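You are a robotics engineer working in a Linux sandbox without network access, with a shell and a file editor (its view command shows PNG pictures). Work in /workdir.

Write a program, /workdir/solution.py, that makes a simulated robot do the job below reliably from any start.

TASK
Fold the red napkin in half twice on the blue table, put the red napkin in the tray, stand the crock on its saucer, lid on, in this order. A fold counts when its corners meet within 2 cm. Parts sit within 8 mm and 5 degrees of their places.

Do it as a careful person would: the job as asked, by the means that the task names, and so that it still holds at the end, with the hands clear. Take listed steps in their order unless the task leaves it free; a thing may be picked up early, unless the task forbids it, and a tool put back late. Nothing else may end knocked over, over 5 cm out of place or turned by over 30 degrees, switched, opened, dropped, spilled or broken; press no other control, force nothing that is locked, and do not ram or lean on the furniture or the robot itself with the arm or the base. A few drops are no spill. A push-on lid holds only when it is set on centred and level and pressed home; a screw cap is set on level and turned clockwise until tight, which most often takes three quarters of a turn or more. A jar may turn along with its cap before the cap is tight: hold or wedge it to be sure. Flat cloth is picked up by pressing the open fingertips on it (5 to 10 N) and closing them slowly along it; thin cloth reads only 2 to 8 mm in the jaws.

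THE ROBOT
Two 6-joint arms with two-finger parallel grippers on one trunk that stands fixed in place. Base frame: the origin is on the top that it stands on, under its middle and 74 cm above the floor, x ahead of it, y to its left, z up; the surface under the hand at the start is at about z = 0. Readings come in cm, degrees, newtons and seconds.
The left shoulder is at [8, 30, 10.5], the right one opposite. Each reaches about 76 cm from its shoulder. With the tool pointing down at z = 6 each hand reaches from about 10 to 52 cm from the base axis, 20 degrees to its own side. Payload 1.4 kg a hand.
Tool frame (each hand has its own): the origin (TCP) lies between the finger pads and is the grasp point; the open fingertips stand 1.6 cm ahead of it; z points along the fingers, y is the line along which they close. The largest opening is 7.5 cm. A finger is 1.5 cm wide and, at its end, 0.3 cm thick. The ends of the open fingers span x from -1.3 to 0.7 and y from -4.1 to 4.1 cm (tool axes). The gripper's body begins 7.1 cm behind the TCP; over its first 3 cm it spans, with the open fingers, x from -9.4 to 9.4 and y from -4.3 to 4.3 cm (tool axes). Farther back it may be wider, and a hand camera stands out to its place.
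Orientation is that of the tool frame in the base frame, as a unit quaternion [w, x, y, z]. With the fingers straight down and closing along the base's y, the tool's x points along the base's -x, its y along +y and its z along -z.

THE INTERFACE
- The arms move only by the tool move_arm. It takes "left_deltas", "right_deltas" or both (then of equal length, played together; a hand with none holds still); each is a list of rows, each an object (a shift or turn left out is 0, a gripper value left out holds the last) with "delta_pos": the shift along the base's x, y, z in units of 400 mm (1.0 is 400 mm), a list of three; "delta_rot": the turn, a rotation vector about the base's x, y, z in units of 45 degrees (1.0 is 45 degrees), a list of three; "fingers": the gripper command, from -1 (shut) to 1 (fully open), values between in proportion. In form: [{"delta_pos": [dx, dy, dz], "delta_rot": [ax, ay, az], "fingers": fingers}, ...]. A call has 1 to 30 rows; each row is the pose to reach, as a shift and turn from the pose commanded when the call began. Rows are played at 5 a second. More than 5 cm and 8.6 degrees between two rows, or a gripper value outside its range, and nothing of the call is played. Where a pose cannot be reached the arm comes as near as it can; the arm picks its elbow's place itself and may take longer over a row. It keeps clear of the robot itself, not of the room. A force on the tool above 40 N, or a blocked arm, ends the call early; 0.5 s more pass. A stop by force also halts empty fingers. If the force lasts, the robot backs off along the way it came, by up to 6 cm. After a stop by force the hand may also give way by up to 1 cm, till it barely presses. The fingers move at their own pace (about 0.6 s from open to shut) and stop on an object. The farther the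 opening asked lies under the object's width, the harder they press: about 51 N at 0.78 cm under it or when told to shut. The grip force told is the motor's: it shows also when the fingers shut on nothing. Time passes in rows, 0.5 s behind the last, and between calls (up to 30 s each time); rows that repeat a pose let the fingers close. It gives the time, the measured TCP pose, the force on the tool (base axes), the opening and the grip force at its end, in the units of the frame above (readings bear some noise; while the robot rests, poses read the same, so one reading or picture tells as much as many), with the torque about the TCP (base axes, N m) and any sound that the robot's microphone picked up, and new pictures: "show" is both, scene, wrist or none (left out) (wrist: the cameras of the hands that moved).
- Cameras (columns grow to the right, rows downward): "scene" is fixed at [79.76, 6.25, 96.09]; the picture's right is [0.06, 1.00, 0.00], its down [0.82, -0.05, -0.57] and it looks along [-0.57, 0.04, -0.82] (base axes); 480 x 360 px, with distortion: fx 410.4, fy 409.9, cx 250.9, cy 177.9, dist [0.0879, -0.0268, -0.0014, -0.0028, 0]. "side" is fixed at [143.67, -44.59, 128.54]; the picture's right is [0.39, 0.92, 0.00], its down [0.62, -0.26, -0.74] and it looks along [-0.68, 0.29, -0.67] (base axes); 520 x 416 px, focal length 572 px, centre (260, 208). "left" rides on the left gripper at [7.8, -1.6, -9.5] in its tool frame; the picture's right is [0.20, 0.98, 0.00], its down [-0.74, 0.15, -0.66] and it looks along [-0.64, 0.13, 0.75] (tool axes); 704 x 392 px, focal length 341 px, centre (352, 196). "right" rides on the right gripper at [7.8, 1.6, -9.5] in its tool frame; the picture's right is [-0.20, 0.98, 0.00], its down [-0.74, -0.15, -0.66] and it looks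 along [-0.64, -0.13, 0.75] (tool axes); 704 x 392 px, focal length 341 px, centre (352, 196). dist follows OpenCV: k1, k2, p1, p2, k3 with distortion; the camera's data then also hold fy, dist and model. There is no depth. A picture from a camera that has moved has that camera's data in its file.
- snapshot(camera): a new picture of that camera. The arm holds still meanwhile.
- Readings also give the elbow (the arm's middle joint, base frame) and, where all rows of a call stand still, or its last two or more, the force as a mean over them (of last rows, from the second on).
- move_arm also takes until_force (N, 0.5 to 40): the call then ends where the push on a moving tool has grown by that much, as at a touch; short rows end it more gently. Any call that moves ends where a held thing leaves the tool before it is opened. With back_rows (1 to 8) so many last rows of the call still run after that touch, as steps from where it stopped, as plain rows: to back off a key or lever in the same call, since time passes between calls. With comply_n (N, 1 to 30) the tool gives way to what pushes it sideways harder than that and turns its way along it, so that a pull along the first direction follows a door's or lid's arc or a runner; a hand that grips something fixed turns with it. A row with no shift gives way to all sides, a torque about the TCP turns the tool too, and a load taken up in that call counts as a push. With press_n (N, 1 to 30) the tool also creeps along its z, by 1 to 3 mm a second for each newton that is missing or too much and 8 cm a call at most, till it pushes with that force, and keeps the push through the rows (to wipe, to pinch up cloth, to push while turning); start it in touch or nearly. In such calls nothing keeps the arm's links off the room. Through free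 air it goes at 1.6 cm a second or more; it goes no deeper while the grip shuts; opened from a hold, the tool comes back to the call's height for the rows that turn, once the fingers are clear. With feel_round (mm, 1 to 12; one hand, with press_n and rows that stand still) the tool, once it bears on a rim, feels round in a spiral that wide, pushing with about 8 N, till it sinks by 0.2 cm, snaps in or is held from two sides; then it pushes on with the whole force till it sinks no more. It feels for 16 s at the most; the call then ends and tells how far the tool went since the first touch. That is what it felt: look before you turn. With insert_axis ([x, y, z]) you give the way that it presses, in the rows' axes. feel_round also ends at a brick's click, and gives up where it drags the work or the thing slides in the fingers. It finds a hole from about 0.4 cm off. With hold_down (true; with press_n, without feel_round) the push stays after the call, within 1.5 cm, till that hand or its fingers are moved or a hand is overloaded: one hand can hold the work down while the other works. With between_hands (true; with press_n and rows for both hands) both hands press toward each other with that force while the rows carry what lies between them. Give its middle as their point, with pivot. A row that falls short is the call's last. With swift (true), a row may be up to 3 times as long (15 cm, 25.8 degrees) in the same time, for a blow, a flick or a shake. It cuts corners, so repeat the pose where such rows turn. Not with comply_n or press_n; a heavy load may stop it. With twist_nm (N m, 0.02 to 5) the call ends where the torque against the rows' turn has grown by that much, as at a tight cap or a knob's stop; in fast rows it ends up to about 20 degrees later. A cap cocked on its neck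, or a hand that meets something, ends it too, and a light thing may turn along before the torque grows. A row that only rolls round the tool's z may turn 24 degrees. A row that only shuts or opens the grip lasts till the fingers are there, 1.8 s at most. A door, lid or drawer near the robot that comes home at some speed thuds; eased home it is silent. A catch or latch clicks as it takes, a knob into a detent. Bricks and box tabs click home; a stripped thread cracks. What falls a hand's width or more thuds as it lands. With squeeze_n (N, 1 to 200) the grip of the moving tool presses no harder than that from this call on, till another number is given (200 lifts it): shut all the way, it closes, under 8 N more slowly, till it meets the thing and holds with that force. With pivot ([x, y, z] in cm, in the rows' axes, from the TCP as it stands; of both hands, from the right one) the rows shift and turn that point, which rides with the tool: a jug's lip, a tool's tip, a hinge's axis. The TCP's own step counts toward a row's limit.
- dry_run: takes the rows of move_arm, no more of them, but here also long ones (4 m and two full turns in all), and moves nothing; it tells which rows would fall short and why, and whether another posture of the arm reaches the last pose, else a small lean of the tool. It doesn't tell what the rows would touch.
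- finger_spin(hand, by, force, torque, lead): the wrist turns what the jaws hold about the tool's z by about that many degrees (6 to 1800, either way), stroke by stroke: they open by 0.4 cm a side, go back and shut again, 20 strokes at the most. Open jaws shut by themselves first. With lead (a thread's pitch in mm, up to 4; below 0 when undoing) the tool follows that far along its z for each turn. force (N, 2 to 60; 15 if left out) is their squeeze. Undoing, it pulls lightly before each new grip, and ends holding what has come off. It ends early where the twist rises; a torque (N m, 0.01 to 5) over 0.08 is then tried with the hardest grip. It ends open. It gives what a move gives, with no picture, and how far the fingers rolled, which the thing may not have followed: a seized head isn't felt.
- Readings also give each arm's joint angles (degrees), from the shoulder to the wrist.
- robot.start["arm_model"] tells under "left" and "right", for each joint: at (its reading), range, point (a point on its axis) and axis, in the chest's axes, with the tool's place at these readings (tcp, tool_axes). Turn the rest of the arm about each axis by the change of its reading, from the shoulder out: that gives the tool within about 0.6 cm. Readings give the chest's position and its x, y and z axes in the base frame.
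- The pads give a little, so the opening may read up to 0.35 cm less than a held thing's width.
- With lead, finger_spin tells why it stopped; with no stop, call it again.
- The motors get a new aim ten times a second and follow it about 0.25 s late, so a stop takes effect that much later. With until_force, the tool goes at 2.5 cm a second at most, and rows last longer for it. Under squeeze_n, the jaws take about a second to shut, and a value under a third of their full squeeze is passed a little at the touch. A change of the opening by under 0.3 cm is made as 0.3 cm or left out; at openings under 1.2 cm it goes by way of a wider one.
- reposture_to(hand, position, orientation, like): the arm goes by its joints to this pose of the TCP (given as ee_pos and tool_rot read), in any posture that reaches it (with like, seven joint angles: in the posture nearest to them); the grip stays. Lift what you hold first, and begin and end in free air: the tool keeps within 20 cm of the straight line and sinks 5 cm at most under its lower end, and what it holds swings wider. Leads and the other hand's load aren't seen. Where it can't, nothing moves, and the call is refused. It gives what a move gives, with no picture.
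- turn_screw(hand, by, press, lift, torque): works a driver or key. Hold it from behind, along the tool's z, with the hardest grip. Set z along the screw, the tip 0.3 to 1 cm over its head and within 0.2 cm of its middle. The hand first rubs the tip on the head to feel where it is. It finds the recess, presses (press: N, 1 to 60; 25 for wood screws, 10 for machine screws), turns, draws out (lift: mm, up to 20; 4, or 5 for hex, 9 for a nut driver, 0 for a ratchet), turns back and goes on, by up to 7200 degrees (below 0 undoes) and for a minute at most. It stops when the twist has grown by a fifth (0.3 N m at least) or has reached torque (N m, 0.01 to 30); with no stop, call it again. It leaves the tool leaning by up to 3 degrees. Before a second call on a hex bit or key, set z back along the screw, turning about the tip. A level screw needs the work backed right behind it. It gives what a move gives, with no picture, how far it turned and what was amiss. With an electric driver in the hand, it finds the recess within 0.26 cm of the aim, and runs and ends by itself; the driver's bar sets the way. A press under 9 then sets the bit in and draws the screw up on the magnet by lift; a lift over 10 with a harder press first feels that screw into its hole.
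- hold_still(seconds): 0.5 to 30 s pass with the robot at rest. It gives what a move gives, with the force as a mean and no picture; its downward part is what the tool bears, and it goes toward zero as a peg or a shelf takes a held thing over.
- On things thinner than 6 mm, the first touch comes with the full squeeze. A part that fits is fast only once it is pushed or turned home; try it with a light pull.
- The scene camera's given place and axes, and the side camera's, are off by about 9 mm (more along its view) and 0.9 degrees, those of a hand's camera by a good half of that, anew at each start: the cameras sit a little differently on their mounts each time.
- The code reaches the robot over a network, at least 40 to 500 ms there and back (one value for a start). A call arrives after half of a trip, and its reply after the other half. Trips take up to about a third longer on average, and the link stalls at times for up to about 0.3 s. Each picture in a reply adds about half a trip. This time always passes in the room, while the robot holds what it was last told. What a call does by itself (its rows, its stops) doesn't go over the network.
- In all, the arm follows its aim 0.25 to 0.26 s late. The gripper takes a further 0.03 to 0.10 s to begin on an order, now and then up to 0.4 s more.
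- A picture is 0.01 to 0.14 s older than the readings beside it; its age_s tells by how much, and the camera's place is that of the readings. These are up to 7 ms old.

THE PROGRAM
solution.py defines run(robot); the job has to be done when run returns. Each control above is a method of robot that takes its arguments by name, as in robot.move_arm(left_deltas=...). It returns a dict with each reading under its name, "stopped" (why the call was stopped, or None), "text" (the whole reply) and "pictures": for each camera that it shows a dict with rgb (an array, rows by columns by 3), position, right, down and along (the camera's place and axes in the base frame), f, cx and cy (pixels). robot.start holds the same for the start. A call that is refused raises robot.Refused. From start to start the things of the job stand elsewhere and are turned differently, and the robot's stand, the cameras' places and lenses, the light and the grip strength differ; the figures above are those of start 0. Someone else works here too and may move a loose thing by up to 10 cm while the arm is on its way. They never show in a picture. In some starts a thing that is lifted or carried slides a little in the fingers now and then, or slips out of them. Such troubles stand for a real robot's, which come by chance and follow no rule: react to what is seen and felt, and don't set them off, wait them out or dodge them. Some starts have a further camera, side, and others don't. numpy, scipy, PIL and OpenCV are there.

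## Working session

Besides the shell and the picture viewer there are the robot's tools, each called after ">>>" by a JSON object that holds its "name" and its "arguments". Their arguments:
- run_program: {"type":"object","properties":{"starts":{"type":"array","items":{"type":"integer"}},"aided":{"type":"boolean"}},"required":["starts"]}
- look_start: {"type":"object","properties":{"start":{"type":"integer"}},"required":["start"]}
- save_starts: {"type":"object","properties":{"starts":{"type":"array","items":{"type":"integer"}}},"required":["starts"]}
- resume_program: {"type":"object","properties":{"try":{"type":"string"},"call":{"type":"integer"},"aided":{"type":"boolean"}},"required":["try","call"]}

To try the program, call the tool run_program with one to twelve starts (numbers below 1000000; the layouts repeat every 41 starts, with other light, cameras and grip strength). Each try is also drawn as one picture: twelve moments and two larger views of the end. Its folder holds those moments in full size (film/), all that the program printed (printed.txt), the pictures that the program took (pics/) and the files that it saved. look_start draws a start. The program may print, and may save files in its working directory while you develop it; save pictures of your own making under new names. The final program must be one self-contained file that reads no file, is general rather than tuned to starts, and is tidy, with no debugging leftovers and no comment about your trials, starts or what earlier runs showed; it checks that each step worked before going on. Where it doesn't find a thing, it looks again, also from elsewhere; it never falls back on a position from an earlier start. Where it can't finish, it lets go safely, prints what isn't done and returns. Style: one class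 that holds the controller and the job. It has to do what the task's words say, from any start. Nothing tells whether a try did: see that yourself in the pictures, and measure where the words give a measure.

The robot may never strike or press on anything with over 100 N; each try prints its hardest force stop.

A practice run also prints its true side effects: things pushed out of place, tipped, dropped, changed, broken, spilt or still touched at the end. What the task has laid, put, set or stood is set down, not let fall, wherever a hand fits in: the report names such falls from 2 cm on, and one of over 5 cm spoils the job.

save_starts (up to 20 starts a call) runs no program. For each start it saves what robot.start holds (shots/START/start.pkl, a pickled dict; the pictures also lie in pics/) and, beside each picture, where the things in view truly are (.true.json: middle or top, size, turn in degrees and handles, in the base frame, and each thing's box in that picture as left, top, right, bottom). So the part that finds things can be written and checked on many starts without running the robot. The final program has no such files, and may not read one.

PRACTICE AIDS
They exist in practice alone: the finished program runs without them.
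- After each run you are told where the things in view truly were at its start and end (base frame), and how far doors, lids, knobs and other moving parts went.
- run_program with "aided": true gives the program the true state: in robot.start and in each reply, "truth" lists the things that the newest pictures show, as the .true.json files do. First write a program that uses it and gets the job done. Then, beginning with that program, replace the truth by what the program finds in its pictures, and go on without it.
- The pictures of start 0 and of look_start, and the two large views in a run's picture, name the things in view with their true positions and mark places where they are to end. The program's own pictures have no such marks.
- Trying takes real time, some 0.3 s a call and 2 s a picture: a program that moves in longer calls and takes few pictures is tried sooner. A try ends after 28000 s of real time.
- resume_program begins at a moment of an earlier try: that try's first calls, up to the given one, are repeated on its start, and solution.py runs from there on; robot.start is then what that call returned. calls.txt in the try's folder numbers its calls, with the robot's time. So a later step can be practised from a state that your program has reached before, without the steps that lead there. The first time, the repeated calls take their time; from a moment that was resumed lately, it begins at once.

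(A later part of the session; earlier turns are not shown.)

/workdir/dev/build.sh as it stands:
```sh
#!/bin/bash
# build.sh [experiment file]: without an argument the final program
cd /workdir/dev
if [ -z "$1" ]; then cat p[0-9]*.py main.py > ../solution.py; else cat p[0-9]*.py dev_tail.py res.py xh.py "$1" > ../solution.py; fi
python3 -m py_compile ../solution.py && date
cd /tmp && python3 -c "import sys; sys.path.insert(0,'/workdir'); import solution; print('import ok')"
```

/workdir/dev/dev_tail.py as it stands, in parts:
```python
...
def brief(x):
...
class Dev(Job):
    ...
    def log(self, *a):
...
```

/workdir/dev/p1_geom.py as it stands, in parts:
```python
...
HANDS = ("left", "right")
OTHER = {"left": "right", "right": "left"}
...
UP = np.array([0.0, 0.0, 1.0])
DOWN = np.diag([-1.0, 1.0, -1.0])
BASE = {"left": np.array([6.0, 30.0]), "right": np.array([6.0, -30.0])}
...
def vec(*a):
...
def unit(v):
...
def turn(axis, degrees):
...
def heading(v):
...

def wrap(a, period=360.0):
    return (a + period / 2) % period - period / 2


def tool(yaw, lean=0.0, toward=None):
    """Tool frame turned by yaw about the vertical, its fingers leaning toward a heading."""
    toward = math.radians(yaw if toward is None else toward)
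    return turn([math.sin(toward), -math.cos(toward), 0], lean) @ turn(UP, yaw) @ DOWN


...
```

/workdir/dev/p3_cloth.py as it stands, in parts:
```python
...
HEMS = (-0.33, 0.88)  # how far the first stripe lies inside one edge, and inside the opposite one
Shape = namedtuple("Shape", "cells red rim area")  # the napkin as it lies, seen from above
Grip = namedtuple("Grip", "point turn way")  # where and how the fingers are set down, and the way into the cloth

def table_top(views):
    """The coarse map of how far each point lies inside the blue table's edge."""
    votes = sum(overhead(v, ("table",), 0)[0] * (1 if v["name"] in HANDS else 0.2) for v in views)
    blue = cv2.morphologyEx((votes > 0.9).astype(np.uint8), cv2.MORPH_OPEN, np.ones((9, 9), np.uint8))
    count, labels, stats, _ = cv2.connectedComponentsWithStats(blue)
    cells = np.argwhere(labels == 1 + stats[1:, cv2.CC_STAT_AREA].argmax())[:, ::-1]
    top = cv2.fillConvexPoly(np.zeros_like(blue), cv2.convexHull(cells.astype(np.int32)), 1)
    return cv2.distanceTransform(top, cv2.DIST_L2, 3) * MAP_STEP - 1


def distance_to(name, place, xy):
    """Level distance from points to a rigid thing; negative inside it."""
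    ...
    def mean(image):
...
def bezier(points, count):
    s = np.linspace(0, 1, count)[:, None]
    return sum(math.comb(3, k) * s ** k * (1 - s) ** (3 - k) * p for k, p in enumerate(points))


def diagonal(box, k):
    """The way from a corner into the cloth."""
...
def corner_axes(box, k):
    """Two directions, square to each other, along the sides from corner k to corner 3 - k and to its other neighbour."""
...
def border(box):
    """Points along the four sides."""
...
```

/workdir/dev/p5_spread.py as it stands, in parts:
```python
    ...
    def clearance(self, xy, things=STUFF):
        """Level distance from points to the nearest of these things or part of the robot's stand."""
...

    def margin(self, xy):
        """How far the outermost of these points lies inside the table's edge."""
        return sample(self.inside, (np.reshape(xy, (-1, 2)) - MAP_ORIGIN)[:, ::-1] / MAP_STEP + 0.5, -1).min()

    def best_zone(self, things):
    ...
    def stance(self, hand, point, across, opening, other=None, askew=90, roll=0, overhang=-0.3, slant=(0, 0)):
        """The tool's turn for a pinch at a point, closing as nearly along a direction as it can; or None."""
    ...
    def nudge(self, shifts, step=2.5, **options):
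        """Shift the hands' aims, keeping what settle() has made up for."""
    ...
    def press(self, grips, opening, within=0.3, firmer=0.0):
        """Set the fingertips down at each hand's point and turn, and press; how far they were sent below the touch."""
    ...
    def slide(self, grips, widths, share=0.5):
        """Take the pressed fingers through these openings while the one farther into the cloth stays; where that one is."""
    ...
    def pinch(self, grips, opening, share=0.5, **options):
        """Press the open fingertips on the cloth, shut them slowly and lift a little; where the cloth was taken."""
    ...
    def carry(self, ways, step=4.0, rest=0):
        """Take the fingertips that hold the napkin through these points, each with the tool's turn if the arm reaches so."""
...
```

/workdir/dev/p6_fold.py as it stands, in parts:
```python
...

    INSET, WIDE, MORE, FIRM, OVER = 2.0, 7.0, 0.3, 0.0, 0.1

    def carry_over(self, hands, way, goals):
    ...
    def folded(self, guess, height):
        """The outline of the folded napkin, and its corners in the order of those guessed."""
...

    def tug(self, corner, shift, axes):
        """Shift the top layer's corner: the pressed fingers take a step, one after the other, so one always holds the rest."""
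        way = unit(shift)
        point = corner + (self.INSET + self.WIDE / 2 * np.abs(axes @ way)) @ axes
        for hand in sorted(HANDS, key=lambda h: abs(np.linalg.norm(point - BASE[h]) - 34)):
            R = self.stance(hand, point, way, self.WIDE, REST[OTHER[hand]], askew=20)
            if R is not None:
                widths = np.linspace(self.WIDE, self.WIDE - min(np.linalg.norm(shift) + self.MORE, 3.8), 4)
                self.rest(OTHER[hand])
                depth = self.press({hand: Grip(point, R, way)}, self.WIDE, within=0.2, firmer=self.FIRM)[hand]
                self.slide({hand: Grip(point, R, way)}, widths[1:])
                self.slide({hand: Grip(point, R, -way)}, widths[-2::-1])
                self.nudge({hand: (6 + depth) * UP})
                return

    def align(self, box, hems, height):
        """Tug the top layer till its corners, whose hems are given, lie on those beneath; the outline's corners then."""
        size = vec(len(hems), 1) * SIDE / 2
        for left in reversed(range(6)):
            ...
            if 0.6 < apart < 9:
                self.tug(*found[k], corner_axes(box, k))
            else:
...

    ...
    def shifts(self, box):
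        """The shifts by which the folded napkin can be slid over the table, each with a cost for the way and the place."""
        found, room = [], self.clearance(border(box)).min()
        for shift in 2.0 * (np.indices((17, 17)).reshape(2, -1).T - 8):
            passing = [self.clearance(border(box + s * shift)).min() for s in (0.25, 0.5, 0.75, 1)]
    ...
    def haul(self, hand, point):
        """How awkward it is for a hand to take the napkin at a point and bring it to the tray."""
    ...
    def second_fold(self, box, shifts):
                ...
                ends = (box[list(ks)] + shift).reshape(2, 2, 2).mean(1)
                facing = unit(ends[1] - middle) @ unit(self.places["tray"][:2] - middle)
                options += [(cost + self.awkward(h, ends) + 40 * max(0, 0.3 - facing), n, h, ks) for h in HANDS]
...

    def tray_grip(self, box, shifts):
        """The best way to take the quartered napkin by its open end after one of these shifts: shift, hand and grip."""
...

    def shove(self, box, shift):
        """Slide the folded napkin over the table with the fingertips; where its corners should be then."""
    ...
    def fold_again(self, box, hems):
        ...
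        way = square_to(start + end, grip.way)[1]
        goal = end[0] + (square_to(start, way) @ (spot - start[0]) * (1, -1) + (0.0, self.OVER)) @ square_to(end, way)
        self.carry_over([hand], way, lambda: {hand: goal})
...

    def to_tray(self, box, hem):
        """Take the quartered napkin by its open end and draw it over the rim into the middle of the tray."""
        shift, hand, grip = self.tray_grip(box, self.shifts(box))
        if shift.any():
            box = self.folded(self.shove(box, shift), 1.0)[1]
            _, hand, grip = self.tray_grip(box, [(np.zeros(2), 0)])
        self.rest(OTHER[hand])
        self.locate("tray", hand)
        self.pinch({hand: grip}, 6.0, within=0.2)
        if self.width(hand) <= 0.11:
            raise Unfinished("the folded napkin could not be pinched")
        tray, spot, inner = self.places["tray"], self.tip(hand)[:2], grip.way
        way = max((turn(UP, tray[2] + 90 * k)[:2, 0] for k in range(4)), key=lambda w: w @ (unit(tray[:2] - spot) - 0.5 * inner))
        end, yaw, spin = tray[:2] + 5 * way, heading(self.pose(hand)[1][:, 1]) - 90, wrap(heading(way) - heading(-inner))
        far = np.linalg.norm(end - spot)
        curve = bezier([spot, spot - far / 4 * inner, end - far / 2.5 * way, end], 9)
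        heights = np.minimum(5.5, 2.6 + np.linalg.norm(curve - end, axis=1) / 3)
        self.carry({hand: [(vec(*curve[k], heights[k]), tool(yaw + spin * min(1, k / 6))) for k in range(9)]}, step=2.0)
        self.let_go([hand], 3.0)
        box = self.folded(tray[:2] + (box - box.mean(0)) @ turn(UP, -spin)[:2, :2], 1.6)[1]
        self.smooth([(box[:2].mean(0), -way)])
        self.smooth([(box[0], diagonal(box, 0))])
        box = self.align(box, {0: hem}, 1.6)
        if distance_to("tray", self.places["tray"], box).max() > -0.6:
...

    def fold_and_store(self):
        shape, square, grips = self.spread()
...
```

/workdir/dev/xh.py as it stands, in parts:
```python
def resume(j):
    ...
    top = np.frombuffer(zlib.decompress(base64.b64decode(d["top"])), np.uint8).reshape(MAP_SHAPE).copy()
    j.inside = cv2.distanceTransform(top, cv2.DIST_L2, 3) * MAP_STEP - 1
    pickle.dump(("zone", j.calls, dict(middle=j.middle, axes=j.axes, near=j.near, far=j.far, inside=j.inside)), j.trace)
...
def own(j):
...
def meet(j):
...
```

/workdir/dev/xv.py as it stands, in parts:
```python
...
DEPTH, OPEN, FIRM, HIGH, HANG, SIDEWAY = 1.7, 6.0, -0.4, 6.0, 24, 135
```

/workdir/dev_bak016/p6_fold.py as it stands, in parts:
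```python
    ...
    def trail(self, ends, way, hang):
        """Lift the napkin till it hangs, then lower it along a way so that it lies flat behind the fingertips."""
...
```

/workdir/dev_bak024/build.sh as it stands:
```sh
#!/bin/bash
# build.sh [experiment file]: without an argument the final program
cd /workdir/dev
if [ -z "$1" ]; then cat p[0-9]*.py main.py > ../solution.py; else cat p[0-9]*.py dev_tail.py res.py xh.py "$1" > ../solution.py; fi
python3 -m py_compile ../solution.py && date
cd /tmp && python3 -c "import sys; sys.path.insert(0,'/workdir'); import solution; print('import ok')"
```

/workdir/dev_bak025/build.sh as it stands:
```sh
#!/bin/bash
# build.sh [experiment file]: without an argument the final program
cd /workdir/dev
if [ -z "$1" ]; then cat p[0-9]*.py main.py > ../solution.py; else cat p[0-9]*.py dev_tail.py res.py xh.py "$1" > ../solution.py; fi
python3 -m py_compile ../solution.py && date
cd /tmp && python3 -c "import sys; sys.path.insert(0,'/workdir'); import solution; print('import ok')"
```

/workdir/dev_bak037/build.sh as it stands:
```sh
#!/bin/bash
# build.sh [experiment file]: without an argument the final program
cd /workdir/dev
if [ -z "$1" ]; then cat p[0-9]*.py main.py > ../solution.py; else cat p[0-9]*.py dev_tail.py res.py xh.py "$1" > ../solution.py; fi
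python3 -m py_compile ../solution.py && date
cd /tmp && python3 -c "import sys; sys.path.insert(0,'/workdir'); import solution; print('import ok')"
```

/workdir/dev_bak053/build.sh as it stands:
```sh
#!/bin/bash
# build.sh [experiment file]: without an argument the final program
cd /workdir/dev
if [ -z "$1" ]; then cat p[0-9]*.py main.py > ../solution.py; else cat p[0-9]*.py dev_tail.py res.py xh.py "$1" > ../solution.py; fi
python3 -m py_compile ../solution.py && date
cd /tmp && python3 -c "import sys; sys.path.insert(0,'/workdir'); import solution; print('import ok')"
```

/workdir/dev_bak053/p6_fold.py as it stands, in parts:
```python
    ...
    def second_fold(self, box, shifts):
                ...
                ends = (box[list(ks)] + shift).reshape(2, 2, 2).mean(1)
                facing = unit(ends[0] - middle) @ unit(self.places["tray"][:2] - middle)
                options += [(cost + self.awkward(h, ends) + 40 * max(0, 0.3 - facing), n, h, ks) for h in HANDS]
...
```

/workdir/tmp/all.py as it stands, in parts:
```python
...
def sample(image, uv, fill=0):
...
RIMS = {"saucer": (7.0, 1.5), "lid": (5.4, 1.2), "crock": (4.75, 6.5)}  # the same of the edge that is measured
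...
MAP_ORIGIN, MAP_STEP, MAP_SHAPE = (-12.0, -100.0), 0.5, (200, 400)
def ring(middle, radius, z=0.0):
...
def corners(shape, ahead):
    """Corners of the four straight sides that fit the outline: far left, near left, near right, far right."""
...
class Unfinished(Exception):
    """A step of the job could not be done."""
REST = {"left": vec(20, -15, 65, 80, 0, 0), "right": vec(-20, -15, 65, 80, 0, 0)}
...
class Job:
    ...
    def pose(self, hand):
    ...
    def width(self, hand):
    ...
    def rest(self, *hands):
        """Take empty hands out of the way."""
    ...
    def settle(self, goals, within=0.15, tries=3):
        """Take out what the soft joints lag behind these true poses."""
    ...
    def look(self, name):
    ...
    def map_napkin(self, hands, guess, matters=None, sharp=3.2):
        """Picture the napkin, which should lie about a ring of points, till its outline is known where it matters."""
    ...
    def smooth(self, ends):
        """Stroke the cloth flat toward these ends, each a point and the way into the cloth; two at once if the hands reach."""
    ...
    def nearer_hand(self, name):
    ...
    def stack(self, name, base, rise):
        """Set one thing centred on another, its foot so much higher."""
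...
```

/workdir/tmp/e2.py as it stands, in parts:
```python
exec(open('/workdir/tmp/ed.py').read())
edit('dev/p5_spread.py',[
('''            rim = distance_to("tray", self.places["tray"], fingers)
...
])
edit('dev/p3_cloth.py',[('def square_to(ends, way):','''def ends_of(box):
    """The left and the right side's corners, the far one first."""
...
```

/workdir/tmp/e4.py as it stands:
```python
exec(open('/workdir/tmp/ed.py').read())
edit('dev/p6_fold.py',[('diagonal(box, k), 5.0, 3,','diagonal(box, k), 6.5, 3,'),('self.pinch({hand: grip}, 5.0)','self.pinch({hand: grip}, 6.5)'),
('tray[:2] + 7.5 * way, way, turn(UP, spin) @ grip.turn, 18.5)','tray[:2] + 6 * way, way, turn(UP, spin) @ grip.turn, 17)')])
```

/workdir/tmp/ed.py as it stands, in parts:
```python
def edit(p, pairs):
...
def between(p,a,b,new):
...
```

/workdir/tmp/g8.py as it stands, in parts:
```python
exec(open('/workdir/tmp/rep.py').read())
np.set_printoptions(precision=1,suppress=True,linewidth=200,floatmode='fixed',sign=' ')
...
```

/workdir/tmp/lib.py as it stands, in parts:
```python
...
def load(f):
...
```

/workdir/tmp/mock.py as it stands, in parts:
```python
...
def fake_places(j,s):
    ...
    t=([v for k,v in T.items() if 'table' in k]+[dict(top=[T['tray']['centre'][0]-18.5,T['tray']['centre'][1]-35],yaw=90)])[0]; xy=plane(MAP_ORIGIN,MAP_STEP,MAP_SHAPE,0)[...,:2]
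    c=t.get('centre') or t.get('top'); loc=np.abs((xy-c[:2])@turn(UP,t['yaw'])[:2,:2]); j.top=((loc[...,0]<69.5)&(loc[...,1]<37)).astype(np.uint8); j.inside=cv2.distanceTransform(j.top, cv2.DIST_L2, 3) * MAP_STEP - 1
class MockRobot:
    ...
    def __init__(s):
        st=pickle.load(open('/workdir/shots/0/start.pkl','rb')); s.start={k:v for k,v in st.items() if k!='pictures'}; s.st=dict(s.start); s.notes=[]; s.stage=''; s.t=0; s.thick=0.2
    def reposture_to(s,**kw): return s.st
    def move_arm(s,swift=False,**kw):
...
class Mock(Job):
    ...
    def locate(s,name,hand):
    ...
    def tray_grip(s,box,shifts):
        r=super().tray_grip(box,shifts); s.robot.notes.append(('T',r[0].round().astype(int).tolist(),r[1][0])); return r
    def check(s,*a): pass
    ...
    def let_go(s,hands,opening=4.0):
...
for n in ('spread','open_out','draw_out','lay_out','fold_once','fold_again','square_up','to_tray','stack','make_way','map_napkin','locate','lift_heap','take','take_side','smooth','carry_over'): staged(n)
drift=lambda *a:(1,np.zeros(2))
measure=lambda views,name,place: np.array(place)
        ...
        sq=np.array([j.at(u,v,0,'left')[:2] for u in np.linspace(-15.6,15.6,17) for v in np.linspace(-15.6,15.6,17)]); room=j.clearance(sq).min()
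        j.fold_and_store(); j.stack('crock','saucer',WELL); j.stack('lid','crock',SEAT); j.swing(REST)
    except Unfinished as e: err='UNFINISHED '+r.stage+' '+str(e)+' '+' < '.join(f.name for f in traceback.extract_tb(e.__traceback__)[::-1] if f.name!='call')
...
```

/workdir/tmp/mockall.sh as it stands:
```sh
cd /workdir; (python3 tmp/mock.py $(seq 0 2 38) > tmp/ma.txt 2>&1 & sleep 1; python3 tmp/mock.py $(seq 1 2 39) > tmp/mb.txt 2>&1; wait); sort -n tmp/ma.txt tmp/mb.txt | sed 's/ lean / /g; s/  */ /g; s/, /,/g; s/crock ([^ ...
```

```bash
cd /workdir; cat > tmp/e1.py <<'EOF'
exec(open('/workdir/tmp/ed.py').read())
between('dev/p6_fold.py','    def tug(','    def align(','''    def tug(self, corner, shift, inner):
        """Pinch the top layer a little way inside its corner, shift it and spread it out again."""
        point = corner + 5 * inner
        for hand in sorted(HANDS, key=lambda h: abs(np.linalg.norm(point - BASE[h]) - 34)):
            R = self.stance(hand, point, inner, 4.0, REST[OTHER[hand]], askew=30)
            if R is not None:
                break
        else:
            return
        grips = {hand: Grip(point, R, inner)}
        self.rest(OTHER[hand])
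        depth = self.press(grips, 4.0, within=0.2, firmer=-0.3)[hand]
        self.holding.add(hand)
        self.slide(grips, (3.1, 2.2, 1.3, 0, 0))
        p, R = self.pose(hand)
        self.nudge({hand: (depth + 1) * UP})
        self.nudge({hand: vec(*shift, 0)}, step=1.0)
        self.settle({hand: (vec(*(p[:2] + shift), self.pose(hand)[0][2]), R)}, 0.2, tries=1)
        self.nudge({hand: -(depth / 2 + 1) * UP}, step=1.0)
        self.slide(grips, np.linspace(1.3, 5.0, 4))
        self.holding.remove(hand)
        self.nudge({hand: 7 * UP})

''')
between('dev/p6_fold.py','    def tray_grip(','    def shove(','''    def trail(self, hand, box):
        """The best way to draw the quartered napkin by its closed corner into the tray: cost, places and headings."""
        tray, inner = self.places["tray"], diagonal(box, 2)
        spot = box[2] + NIP * inner
        last, bend, back, first, ahead = np.reshape(np.meshgrid(
            tray[2] + np.arange(45, 360, 90), np.arange(-80, 81, 40), (10, 20, 32), np.arange(-70, 71, 35), (5, 14, 26)), (5, -1))
        ways = np.array([toward(last)])
        for _ in range(3):
            end = tray[:2] + (11.9 - NIP) * ways[-1]
            path = bezier([spot, spot + ahead[:, None] * toward(heading(-inner) + first), end - back[:, None] * toward(last + bend), end], 25)
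            ways = trailing(path, -inner, 14.0)
        across = ways[..., ::-1] * (-1, 1)
        cloth = np.array([path + (NIP - a) * ways + b * across for a, b in ((0, 0), (5.5, 5.5), (5.5, -5.5), (11, 11), (11, -11), (13, 0), (21, 0))])
        steps, arm = np.diff(path, axis=0), path - BASE[hand]
        lengths, reach = np.linalg.norm(steps, axis=2), np.linalg.norm(arm, axis=2)
        yaws = np.degrees(np.unwrap(np.arctan2(ways[..., 1], ways[..., 0]), axis=0))
        rolls = yaws - np.degrees(np.arctan2(arm[..., 1], arm[..., 0]))
        room = np.minimum(self.clearance(cloth, RIMS), self.edge_distance(cloth) + 4).min(0)
        cost = 0.05 * lengths.sum(0) + 0.02 * np.abs(np.diff(yaws, axis=0)).sum(0)
        cost += 6 * np.maximum(distance_to("tray", tray, cloth[:, -1]).max(0) + 3.2, 0)
        cost += (lengths * np.maximum(np.minimum(room[0], 1.5) - room[1:], 0)).sum(0)
        cost += 3 * np.maximum(0.2 * lengths - (steps * ways[:-1]).sum(2), 0).sum(0)
        cost += 2 * np.maximum(np.abs(reach - 38) - 19, 0).max(0) + 0.2 * np.maximum(np.ptp(rolls, axis=0) - 150, 0)
        best = cost.argmin()
        return cost[best], path[:, best], yaws[:, best], rolls[0, best] - (rolls[:, best].max() + rolls[:, best].min()) / 2

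    def tray_grip(self, box, shifts):
        """The best way to take the quartered napkin to the tray after one of these shifts: shift, hand, grip and trail."""
        inner, options = diagonal(box, 2), []
        near = sorted(shifts, key=lambda s: s[1] + min(self.haul(h, box[2] + s[0]) for h in HANDS))
        for shift, cost in shifts[:1] + near[:60:6]:
            for hand in HANDS:
                point, across = box[2] + shift + NIP * inner, vec(-inner[1], inner[0])
                if cost + self.haul(hand, point) < min([o[0] for o in options], default=60):
                    toil, path, yaws, roll = self.trail(hand, box + shift)
                    R = self.stance(hand, point, across, 6.5, REST[OTHER[hand]], askew=10, roll=roll)
                    if R is not None:
                        options.append((cost + self.haul(hand, point) + toil, shift, hand, Grip(point, R, across), path, yaws))
        if not options:
            raise Unfinished("the folded napkin is out of reach")
        return min(options, key=lambda o: o[0])[1:]

''')
between('dev/p6_fold.py','    def to_tray(','    def fold_and_store(','''    def to_tray(self, box, hem):
        """Nip the quartered napkin's closed corner from both sides and draw it over the rim into the middle of the tray."""
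        self.locate("tray", self.nearer_hand("tray"))
        shift, hand, grip, path, yaws = self.tray_grip(box, self.shifts(box))
        if shift.any():
            box = self.folded(self.shove(box, shift), 1.0)[1]
            _, hand, grip, path, yaws = self.tray_grip(box, [(np.zeros(2), 0)])
        self.rest(OTHER[hand])
        self.pinch({hand: grip}, 6.5, share=0, within=0.15, firmer=-0.4)
        if self.width(hand) <= 0.11:
            raise Unfinished("the folded napkin could not be pinched")
        turns = heading(self.pose(hand)[1][:, 1]) - 90 + yaws - yaws[0]
        heights = np.minimum(1.5 + np.linalg.norm(path - path[-1], axis=1) / 2, 5.5)
        heights = np.maximum(heights, 10 - np.maximum(self.clearance(path, ("crock", "lid")) - 4, 0) * 2)
        self.carry({hand: [(vec(*path[k], heights[k]), tool(turns[k])) for k in range(2, 25, 2)]}, step=2.0)
        self.let_go([hand], 3.0)
        box = self.folded(self.places["tray"][:2] + (box - box.mean(0)) @ turn(UP, yaws[0] - yaws[-1])[:2, :2], 1.6)[1]
        box = self.align(box, {0: hem}, 1.6)
        if distance_to("tray", self.places["tray"], box).max() > -0.6:
            raise Unfinished("the napkin did not get into the tray")
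        return box

''')
edit('dev/p6_fold.py',[
 ('    INSET, WIDE, MORE, FIRM, OVER = 2.0, 7.0, 0.3, 0.0, 0.1\n','    OVER = 0.8\n'),
 ('self.tug(*found[k], corner_axes(box, k))','self.tug(*found[k], diagonal(box, k))'),
 ('facing = unit(ends[1] - middle)','facing = unit(ends[0] - middle)'),
 ('+ (0.0, self.OVER))','+ (0.2, self.OVER))'),
 ('''        found, room = [], self.clearance(border(box)).min()
        for shift in 2.0 * (np.indices((17, 17)).reshape(2, -1).T - 8):''','''        found, room = [], self.clearance(border(box)).min()
        for shift in sorted(2.0 * (np.indices((17, 17)).reshape(2, -1).T - 8), key=np.linalg.norm):'''),
])
edit('dev/p3_cloth.py',[
 ('Shape = namedtuple','NIP = 2.0  # how far inside its closed corner the quartered napkin is taken\nShape = namedtuple'),
 ('''    s = np.linspace(0, 1, count)[:, None]
    return sum(math.comb(3, k) * s ** k * (1 - s) ** (3 - k) * p for k, p in enumerate(points))
''','''    s = np.linspace(0, 1, count)[:, None, None]
    return sum(math.comb(3, k) * s ** k * (1 - s) ** (3 - k) * p for k, p in enumerate(points))


def trailing(paths, way, length):
    """Which way a thing points that is drawn along these paths and trails so far behind."""
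    ways = [np.broadcast_to(way, paths[0].shape)]
    for step in np.diff(paths, axis=0):
        ahead = length * ways[-1] + step
        ways.append(ahead / np.linalg.norm(ahead, axis=-1, keepdims=True))
    return np.array(ways)
''')])
edit('dev/p1_geom.py',[('def wrap(','''def toward(headings):
    return np.stack([np.cos(np.radians(headings)), np.sin(np.radians(headings))], -1)


def wrap('''),
('''def tool(yaw, lean=0.0, toward=None):
    """Tool frame turned by yaw about the vertical, its fingers leaning toward a heading."""
    toward = math.radians(yaw if toward is None else toward)
    return turn([math.sin(toward), -math.cos(toward), 0], lean) @ turn(UP, yaw) @ DOWN''','''def tool(yaw, lean=0.0):
    """Tool frame turned by yaw about the vertical, its fingers leaning toward that heading."""
    return turn(UP, yaw) @ turn((0, -1, 0), lean) @ DOWN''')])
edit('dev/p5_spread.py',[('''    def margin(self, xy):
        """How far the outermost of these points lies inside the table's edge."""
        return sample(self.inside, (np.reshape(xy, (-1, 2)) - MAP_ORIGIN)[:, ::-1] / MAP_STEP + 0.5, -1).min()
''','''    def edge_distance(self, xy):
        """How far these points lie inside the table's edge."""
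        cells = np.moveaxis((xy - MAP_ORIGIN) / MAP_STEP, -1, 0)
        return ndimage.map_coordinates(self.inside, cells, order=1, mode="nearest")

    def margin(self, xy):
        return self.edge_distance(np.reshape(xy, (-1, 2))).min()
''')])
edit('dev/p3_cloth.py',[('''    return cv2.distanceTransform(top, cv2.DIST_L2, 3) * MAP_STEP - 1''','''    return depth_map(top)'''),
('def table_top(','''def depth_map(mask):
    """How far each point of the coarse map lies inside a region; negative outside."""
    return (cv2.distanceTransform(mask, cv2.DIST_L2, 3) - cv2.distanceTransform(1 - mask, cv2.DIST_L2, 3)) * MAP_STEP - 1


def table_top(''')])
edit('dev/xh.py',[('j.inside = cv2.distanceTransform(top, cv2.DIST_L2, 3) * MAP_STEP - 1','j.inside = depth_map(top)')])
edit('tmp/mock.py',[('j.inside=cv2.distanceTransform(j.top, cv2.DIST_L2, 3) * MAP_STEP - 1','j.inside=depth_map(j.top)'),
("r=super().tray_grip(box,shifts); s.robot.notes.append(('T',r[0].round().astype(int).tolist(),r[1][0])); return r",
 "r=super().tray_grip(box,shifts); s.robot.notes.append(('T',r[0].round().astype(int).tolist(),r[1][0],round(s.trail(r[1],box+r[0])[0],1),round(r[4][0]),round(r[4][-1]))); s.drag=(box+r[0],r[3],r[4]); return r\n    def align(s,box,hems,height): return s.folded(box,height)[1]"),
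("    notes=[]\n    for n in r.notes:","    if hasattr(j,'drag'): pickle.dump((j.drag,j.start_places,j.inside),open(f'/workdir/tmp/drag{s}.pkl','wb'))\n    notes=[]\n    for n in r.notes:"),
("        j.fold_and_store(); ","        j.start_places=dict(j.places); j.fold_and_store(); "),
("drift=lambda","hems=lambda *a: np.zeros(4)\ndrift=lambda")])
EOF
python3 tmp/e1.py; grep -n "tool(" dev/p*.py | grep -v "def tool" | cut -c1-170; grep -n "inside" dev/p*.py | grep "self.inside" | cut -c1-200; cat tmp/mockall.sh; head -20 tmp/rep.py; dev/build.sh; timeout 200 python3 tmp/mock.py 0 1
```

```text
dev/p4_base.py:95:            R = tool(heading(p[:2] - BASE[hand]))
dev/p5_spread.py:115:            R = tool(yaw, lean)
dev/p5_spread.py:228:        return tool(heading(p[:2] - BASE[hand]), lean)
dev/p5_spread.py:335:        self.carry({near: [(end, tool(0.6 * heading(top - end) + 0.4 * heading(end[:2] - BASE[near]), 25))]})
dev/p6_fold.py:226:        self.carry({hand: [(vec(*path[k], heights[k]), tool(turns[k])) for k in range(2, 25, 2)]}, step=2.0)
dev/p7_crock.py:27:        R = tool(heading(place[:2] - BASE[hand]) + yaw, lean)
dev/p4_base.py:326:        self.inside = table_top([self.placed(v) for v in views])
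dev/p5_spread.py:19:        room = np.minimum(self.clearance(xy, things), self.inside + 1.5)
dev/p5_spread.py:20:        return xy, np.where((self.inside > -1) & (xy[..., 0] > 0), room, -50).astype(np.float32)
dev/p5_spread.py:25:        return ndimage.map_coordinates(self.inside, cells, order=1, mode="nearest")
cd /workdir; (python3 tmp/mock.py $(seq 0 2 38) > tmp/ma.txt 2>&1 & sleep 1; python3 tmp/mock.py $(seq 1 2 39) > tmp/mb.txt 2>&1; wait); sort -n tmp/ma.txt tmp/mb.txt | sed 's/ lean / /g; s/  */ /g; s/, /,/g; s/crock ([^;]*;//g; s/lid ([^;]*;//g; s/spread2 [^;]*;//; s/ ; / /g' | cut -c1-250
import json,glob,pickle,sys,os
open('/workdir/tmp/all.py','w').write(''.join(open(_f).read() for _f in sorted(glob.glob('/workdir/dev/p[0-9]*.py')))); exec(compile(open('/workdir/tmp/all.py').read(),'/workdir/tmp/all.py','exec'))
np.set_printoptions(precision=2,suppress=True,linewidth=200)
NAMES = {"saucer": "saucer", "lid": "crock lid", "crock": "soup crock", "tray": "tray", "napkin": "red napkin"}
def things(s):
    T={}
    for f in glob.glob(f'/workdir/shots/{s}/pics/*.true.json') or glob.glob(f'/workdir/shots/{s%41}/pics/*.true.json'):
        for t in json.load(open(f))['things']: T[t['name']]=t
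    return T
class FakeRobot:
    def __init__(s,start): s.start=start
def trace(run):
    out=[]
    with open(f'/workdir/runs/{run}/trace.pkl','rb') as f:
        while True:
            try: out.append(pickle.load(f))
            except Exception: return out
def replay(run,calls=None,fresh=False):
    """job, views as they were (or with zero errors when fresh)"""
    tr=[t for t in trace(run) if t[0]=='view']; j=Job(FakeRobot(tr[0][4])); V=[]
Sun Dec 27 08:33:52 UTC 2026
import ok
0 [37.5 11.5] 0 l room 3.7 t 326 cpu 5  spread2 lean [1, 1]; carry_2 lean [17, 27]; f2 [-12, 2] l; ; f2 [0, 0] l; carry_1 lean [22]; T [0, 0] l 5.7 135 48; to_tra1 lean [1]; crock (right, -1, 0, 0, 0); lid (right, -1, 0, -60, -80);
1 [ 32.5 -27.5] 5 r room 3.6 t 314 cpu 6  open_out self left; spread2 lean [1, 1]; carry_2 lean [34, 15]; ; f2 [0, 0] r; carry_1 lean [30]; T [0, 0] r 5.0 140 133; to_tra1 lean [1]; crock (right, -1, 25, -40, -40); lid (right, -1, 35, -40, -20);
```

```bash
cd /workdir; cat > dev/x34.py <<'EOF'


def experiment(j):
    try:
        trial(j)
    finally:
        print("".join(l[:150].rstrip() + "\n" for l in open("log.txt") if " P " in l or "pinch" in l or "!" in l and "joint 6" not in l or "variant" in l or " X " in l))


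def trial(j):
    resume(j)
    j.look("scene")
    C = own(j)
    shape = j.map_napkin(HANDS, ring(j.places["napkin"], 10, 1.0), sharp=4.0)
    box = corners(shape, j.axes[:, 0])
    box = np.roll(box, -np.linalg.norm(box - C[:, :2].mean(0), axis=1).argmin(), 0)
    if (box[3] - box[0])[1] < (box[1] - box[0])[1]:
        box = box[[0, 3, 2, 1]]

    def note(tag, *cams):
        for c in cams or ("scene",):
            j.look(c)
        C = own(j)
        d = unit(C[:, :2].mean(0) - j.truth["red napkin"]["centre"][:2])
        F = np.array([-turn(UP, -45)[:2, :2] @ d, -turn(UP, 45)[:2, :2] @ d])
        j.log("P", tag, meet(j), "A", np.round(C[1], 1), "uv", *[np.round(np.r_[F @ (c - C[1])[:2], c[2]], 1) for c in C[[0, 3, 2]]], j.truth["red napkin"]["top_z"], round(heading(-d)))
    note("before")
    carry = j.carry

    def spy_carry(*a, **kw):
        note("pinched")
        carry(*a, **kw)
        note("held")
    j.carry = spy_carry
    j.align = lambda box, hems, height: box
    box = j.to_tray(box, vec(.88, .88))
    note("tray")
    j.log("P box", brief(box))
    j.smooth([(box[2], diagonal(box, 2))])
    j.folded(box, 1.6)
    note("stroked")
EOF
dev/build.sh x34.py; (timeout 500 bash tmp/mockall.sh > tmp/mockall.txt 2>&1 &)
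```

```text
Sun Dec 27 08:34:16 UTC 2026
import ok
```

>>> {"name": "resume_program", "arguments": {"try": "026_start1804", "call": 206, "aided": true}}

```text
start 1804: the program ran to its end; ended at 352 s after 53 calls; force stops 0; side effects: none; picture: runs/059_start1804/film.png
truly, at the start (base frame, cm): red napkin middle [37.9, 9.1, 2.0], its own corners [[44.2, 6.7, 0.1], [40.2, 15.4, 0.1], [29.0, 13.9, 0.2], [40.5, 4.3, 2.8]], 18% lying open; blue table top [19.5, 10.0, 0.0], turned 90.0 degrees; tray tray top [38.0, 45.0, 0.6], turned 90.0 degrees; saucer middle [38.6, -16.1, 0.8], turned 8.0 degrees; soup crock middle [27.6, -35.5, 3.3], turned 54.0 degrees; crock lid middle [14.9, -9.9, 2.0], turned -35.0 degrees; tray middle [38.0, 45.0, 1.1], turned 90.0 degrees
truly, at the end (base frame, cm): red napkin middle [33.5, 49.2, 1.1], its own corners [[39.5, 40.9, 1.5], [41.4, 41.4, 0.9], [41.3, 43.1, 1.1], [40.7, 42.2, 0.8]], 25% lying open; blue table top [19.5, 10.0, 0.0], turned 90.0 degrees; tray tray top [38.0, 45.0, 0.6], turned 90.0 degrees; saucer middle [38.6, -16.1, 0.8], turned 8.0 degrees; soup crock middle [27.6, -35.5, 3.3], turned 54.0 degrees; crock lid middle [14.9, -9.9, 2.0], turned -35.0 degrees; tray middle [38.0, 45.0, 1.1], turned 90.0 degrees
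[9 287s] P before (2.0, 2.5) A [44.  -2.8  0.1] uv [-0.6  1.8  0.8] [0.1 0.1 0.2] [ 0.5 -0.3  0.2] 2.2 148
[29 323s]  pinch left [38.0, 15.1] at [39.81 17.85 -0.02] op 6.5 y [0.5, 0.8, 0.0] z [0.0, 0.0, -1.0] w 0.39 corner 0 at 18.2
[30 323s]  P pinched (2.0, 3.1) A [53.5  5.2  0.1] uv [-0.7  1.8  0.8] [0.2 0.2 0.2] [ 1.1 -0.7  0.6] 4.2 148
[32 329s]  P held (2.0, 3.4) A [45.4 38.7  1. ] uv [-0.8  2.   1.2] [0.7 0.8 0.8] [ 1.7 -0.2  1. ] 4.4 137
[41 338s] P tray (2.0, 3.3) A [45.5 38.5  0.9] uv [-0.7  2.   1.5] [0.8 0.8 0.8] [ 1.8 -0.1  1.1] 3.7 136
[41 338s] P box [[45.9, 37.3], [29.8, 39.0], [30.4, 53.0], [44.1, 54.0]]
[53 352s] P stroked (1.9, 2.9) A [41.4 41.4  0.9] uv [-0.5  1.9  1.5] [0.8 0.7 0.8] [1.7 0.1 1.1] 3.6 135
```

```bash
cd /workdir; sleep 45; cat tmp/mockall.txt; ls runs/059_start1804/pics/*.png | xargs -n1 basename | tr '\n' ' '
```

```text
0 [37.5 11.5] 0 l room 3.7 t 326 cpu 6  carry_2 [17,27]; f2 [-12,2] l; f2 [0,0] l; carry_1 [22]; T [0,0] l 5.7 135 48; to_tra1 [1];  
1 [ 32.5 -27.5] 5 r room 3.6 t 314 cpu 7 open_out self left;  carry_2 [34,15]; f2 [0,0] r; carry_1 [30]; T [0,0] r 5.0 140 133; to_tra1 [1];  
2 [32. 12.5] 0 l room 4.2 t 328 cpu 6  take_side self left; carry_2 [22,23]; f2 [-8,0] l; f2 [0,0] l; carry_1 [22]; T [0,0] l 5.3 135 133; to_tra1 [1];  
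3 [33. 9.5] 0 l room 2.9 t 339 cpu 6  carry_2 [19,22]; f2 [-12,0] l; f2 [0,0] l; carry_1 [19]; T [12,12] l 3.3 135 133; T [0,0] l 3.3 135 133; to_tra1 [1];  
4 [33. 9.] -5 l room 1.8 t 327 cpu 6  carry_2 [15,22]; f2 [-8,0] l; f2 [0,0] l; carry_1 [20]; T [0,0] l 5.2 130 135; to_tra1 [1];  stack self right; 
5 [37. 13.5] 0 l room 4.1 t 316 cpu 6  carry_2 [16,28]; f2 [-8,4] l; f2 [0,0] l; carry_1 [24]; T [0,0] l 4.9 135 47; to_tra1 [1];  
6 [31. 30.] -5 l room 3.5 t 334 cpu 11   spread self right; carry_2 [15,31]; f2 [0,0] l; carry_1 [30]; T [0,0] l 4.9 130 135; to_tra1 [1];  
7 [38. 16.5] 0 l room 0.9 t 354 cpu 7  carry_2 [18,32]; f2 [-16,0] lWRONG; f2 [-2,-2] l; f2 [0,0] l; carry_1 [24]; T [10,6] l 4.0 135 48; T [0,0] l 4.0 135 48; to_tra1 [1];  
8 [ 31.5 -27.5] 5 r room 3.6 t 322 cpu 7 lay_out self left;  carry_2 [33,15]; f2 [0,0] r; carry_1 [30]; T [0,0] r 5.1 140 132; to_tra1 [1];  
9 [37.5 0. ] 0 l room 4.0 t 339 cpu 6  carry_2 [20,20]; f2 [-16,-8] r; f2 [0,0] r; carry_1 [30]; T [8,14] l 4.4 135 47; T [0,0] l 4.4 135 47; to_tra1 [1];  
10 [ 33. -21.] 0 r room 3.4 t 310 cpu 5  carry_2 [31,13]; f2 [0,0] r; carry_1 [30]; T [0,0] r 4.1 135 133; to_tra1 [9];  
11 [38. 0.] 0 l room 3.5 t 337 cpu 6  carry_2 [20,20]; f2 [-16,-6] r; f2 [0,0] r; carry_1 [30]; T [6,14] l 4.0 135 48; T [0,0] l 4.0 135 48; to_tra1 [1];  
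12 [37.5 12. ] 0 l room 0.1 t 354 cpu 6 spread NOGRIP;  carry_2 [17,27]; f2 [-16,0] lWRONG; f2 [-4,-4] l; f2 [0,0] l; carry_1 [18]; T [8,8] l 3.9 135 47; T [0,0] l 3.9 135 47; to_tra1 [1];  
13 [38.5 13.5] 0 l room 2.8 t 322 cpu 6  carry_2 [16,30]; f2 [-10,4] l; f2 [0,0] l; carry_1 [24]; T [0,0] l 4.8 135 48; to_tra1 [1];  
14 [32.5 21.5] 0 l room 3.8 t 338 cpu 8   carry_2 [13,33]; f2 [0,0] l; carry_1 [26]; T [0,0] l 5.2 135 133; to_tra1 [1];  
15 [33.5 9. ] 0 l room 2.9 t 330 cpu 5  carry_2 [19,22]; f2 [-12,0] l; f2 [0,0] l; carry_1 [19]; T [0,0] l 6.5 135 132; to_tra1 [1];  stack self right; 
16 [30. -1.] 0 r room 3.2 t 323 cpu 5  carry_2 [22,22]; f2 [-12,0] r; f2 [0,0] r; carry_1 [31]; T [0,0] l 7.7 135 48; to_tra1 [1];  
17 [ 32.5 -15.5] 0 r room 3.9 t 410 cpu 10   take_side self right; carry_2 [25,19]; f2 [-10,0] r; f2 [0,0] r; carry_1 [30]; T [0,12] l 85.9 135 46; T [0,0] l 85.9 135 46; to_tra1 [16];  
18 [ 35.5 -18.5] 0 r room 0.6 t 311 cpu 6  spread NOGRIP; carry_2 [30,17]; f2 [0,0] rWRONG; carry_1 [25]; T [0,0] r 11.4 -135 -237; to_tra1 [1];  
19 [30.5 16. ] 0 l room 0.8 t 192 cpu 6 UNFINISHED map_napkin NOT FLAT map_napkin < open_out < spread < fold_and_store < <module>  spread NOGRIP;
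20 [29.5 29. ] -5 l room 1.6 t 332 cpu 9 lay_out gap 2.5; lay_out self right; open_out self right;  take_side self right; spread gap 3.0; carry_2 [16,9]; f2 [-2,4] l; f2 [0,0] l; carry_1 [30]; T [0,0] l 32.0 130 -2; to_tra1 [60];  stack self left; 
21 [30. 1.] 0 l room 1.2 t 323 cpu 6  carry_2 [22,22]; f2 [0,-6] r; f2 [0,0] r; carry_1 [30]; T [0,0] l 4.7 135 133; to_tra1 [1];  
22 [33. 9.] 0 l room 3.3 t 330 cpu 5  carry_2 [19,22]; f2 [-12,0] l; f2 [0,0] l; carry_1 [19]; T [0,0] l 7.3 135 131; to_tra1 [1];  
23 [35. 11.] 0 l room 1.4 t 323 cpu 5  spread NOGRIP; carry_2 [17,14]; f2 [-10,-2] l; f2 [0,0] l; carry_1 [19]; T [0,0] l 5.2 135 134; to_tra1 [1];  
24 [ 32.5 -21.5] 0 r room 3.9 t 312 cpu 5  carry_2 [30,13]; f2 [0,0] r; carry_1 [30]; T [0,0] r 4.2 135 132; to_tra1 [8];  
25 [29. 7.5] 0 l room 2.7 t 330 cpu 6  spread gap 1.8; carry_2 [23,22]; f2 [-4,6] l; f2 [0,0] l; carry_1 [22]; T [0,0] l 4.6 135 134; to_tra1 [1];  
26 [37. 3.5] 0 l room 3.8 t 344 cpu 6  carry_2 [19,21]; f2 [-14,-14] r; f2 [0,0] r; carry_1 [30]; T [6,10] l 5.4 135 133; T [0,0] l 5.4 135 133; to_tra1 [1];  
27 [34. 9.5] 0 l room 2.4 t 332 cpu 5  carry_2 [18,23]; f2 [-12,-2] l; f2 [0,0] l; carry_1 [18]; T [0,0] l 5.6 135 133; to_tra1 [1];  
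28 [35.5 1. ] 0 l room 4.0 t 345 cpu 6  carry_2 [20,20]; f2 [-16,-6] r; f2 [0,0] r; carry_1 [31]; T [8,14] l 3.9 135 48; T [0,0] l 3.9 135 48; to_tra1 [1];  
29 [33.5 -9. ] 0 r room 2.8 t 377 cpu 6  carry_2 [22,19]; f2 [-12,-2] r; f2 [0,0] r; carry_1 [30]; T [6,8] l 92.8 135 49; T [0,0] l 92.8 135 49; to_tra1 [16];  
30 [36.5 0. ] 0 l room 4.0 t 341 cpu 6  carry_2 [20,20]; f2 [-16,-10] r; f2 [0,0] r; carry_1 [30]; T [12,16] l 4.2 135 47; T [0,0] l 4.2 135 47; to_tra1 [1];  
31 [ 32. -27.] 5 r room 3.0 t 320 cpu 6 lay_out self left; open_out self left;  carry_2 [33,15]; f2 [0,0] r; carry_1 [30]; T [0,0] r 5.0 140 133; to_tra1 [1];  
32 [ 38. -18.5] 0 r room 0.5 t 382 cpu 7  carry_2 [25,17]; f2 [-12,-4] r; f2 [0,0] r; carry_1 [30]; T [0,16] l 94.1 135 134; T [0,0] l 94.1 135 134; to_tra1 [1];  
33 [33.5 10. ] 0 l room 2.4 t 345 cpu 6  carry_2 [18,22]; f2 [-10,-2] l; f2 [0,0] l; carry_1 [18]; T [10,14] l 3.2 135 132; T [0,0] l 3.2 135 132; to_tra1 [1];  
34 [39.5 -4.5] 0 r room 1.9 t 335 cpu 6  carry_2 [23,18]; f2 [-14,-6] r; f2 [0,0] r; carry_1 [30]; T [0,8] l 4.0 135 47; T [0,0] l 4.0 135 47; to_tra1 [1];  
35 [ 32.5 -21.5] 0 r room 3.8 t 311 cpu 6  carry_2 [30,13]; f2 [0,0] r; carry_1 [30]; T [0,0] r 4.2 135 132; to_tra1 [8];  
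36 [33.5 8.5] 0 l room 2.7 t 330 cpu 6  carry_2 [19,22]; f2 [-12,0] l; f2 [0,0] l; carry_1 [18]; T [0,0] l 6.3 135 132; to_tra1 [1];  
37 [36.5 18. ] -5 l room 3.4 t 320 cpu 6  carry_2 [16,29]; f2 [-6,0] l; f2 [0,0] l; carry_1 [26]; T [0,0] l 4.2 130 48; to_tra1 [1];  
38 [30. 33.5] 0 l room 3.6 t 311 cpu 9  carry_2 [14,43]; f2 [0,0] l; carry_1 [30]; T [0,0] l 4.8 135 133; to_tra1 [1];  
39 [39. 5.] 0 l room 2.3 t 328 cpu 6  carry_2 [19,22]; f2 [-14,-2] l; f2 [0,0] l; carry_1 [17]; T [0,0] l 6.1 135 48; to_tra1 [1];  
241_right.png 242_scene.png 244_left.png 245_scene.png 247_right.png 249_right.png 250_scene.png 252_left.png 264_left.png 265_scene.png 272_scene.png 274_scene.png 279_left.png 280_scene.png 282_left.png 283_scene.png 291_left.png 292_scene.png 294_left.png 295_scene.png 
```

```bash
cd /workdir; rm -f tmp/m.png; python3 tmp/mp.py 059_start1804 2 330 279 282 291 294; cat > tmp/drags.py <<'EOF'
exec(open('/workdir/tmp/rep.py').read())
ims=[]
for s in sys.argv[1:]:
    (box,path,yaws),places,inside=pickle.load(open(f'/workdir/tmp/drag{s}.pkl','rb'))
    im=np.full((280,560,3),60,np.uint8); P=lambda p:(int(280-4*p[1]),int(260-4*p[0]))
    xy=np.dstack(np.meshgrid((260-np.arange(280))/4,(280-np.arange(560))/4,indexing='ij'))
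    d=ndimage.map_coordinates(inside,np.moveaxis((xy-MAP_ORIGIN)/MAP_STEP,-1,0),order=1,mode='nearest'); im[d>-1]=(150,110,80)
    for n,c in (('tray',(90,160,210)),('saucer',(220,230,230)),('lid',(30,90,200)),('crock',(150,150,150))): im[distance_to(n,places[n],xy)<0]=c
    for h in HANDS: cv2.rectangle(im,P(BASE[h]+(4.5,10)),P(BASE[h]-(4.5,10)),(0,0,0),-1)
    cv2.polylines(im,[np.array([P(p) for p in box])],True,(0,0,255),2); cv2.polylines(im,[np.array([P(p) for p in path])],False,(0,255,255),1)
    for k in (6,12,18,24):
        w=toward(yaws[k]); a=w[::-1]*(-1,1); cv2.polylines(im,[np.array([P(path[k]+(NIP-u)*w+v*a) for u,v in ((0,0),(11,11),(22,0),(11,-11))])],True,(100,100,255),1)
    cv2.putText(im,s,(5,20),0,0.7,(255,255,255),2); ims.append(im)
while len(ims)%3: ims.append(0*im)
cv2.imwrite('/workdir/tmp/d.png',np.vstack([np.hstack(ims[i:i+3]) for i in range(0,len(ims),3)]))
EOF
python3 tmp/drags.py 0 1 6 16 17 18 20 29 32 38 7 12
```

```text
(no output)
```

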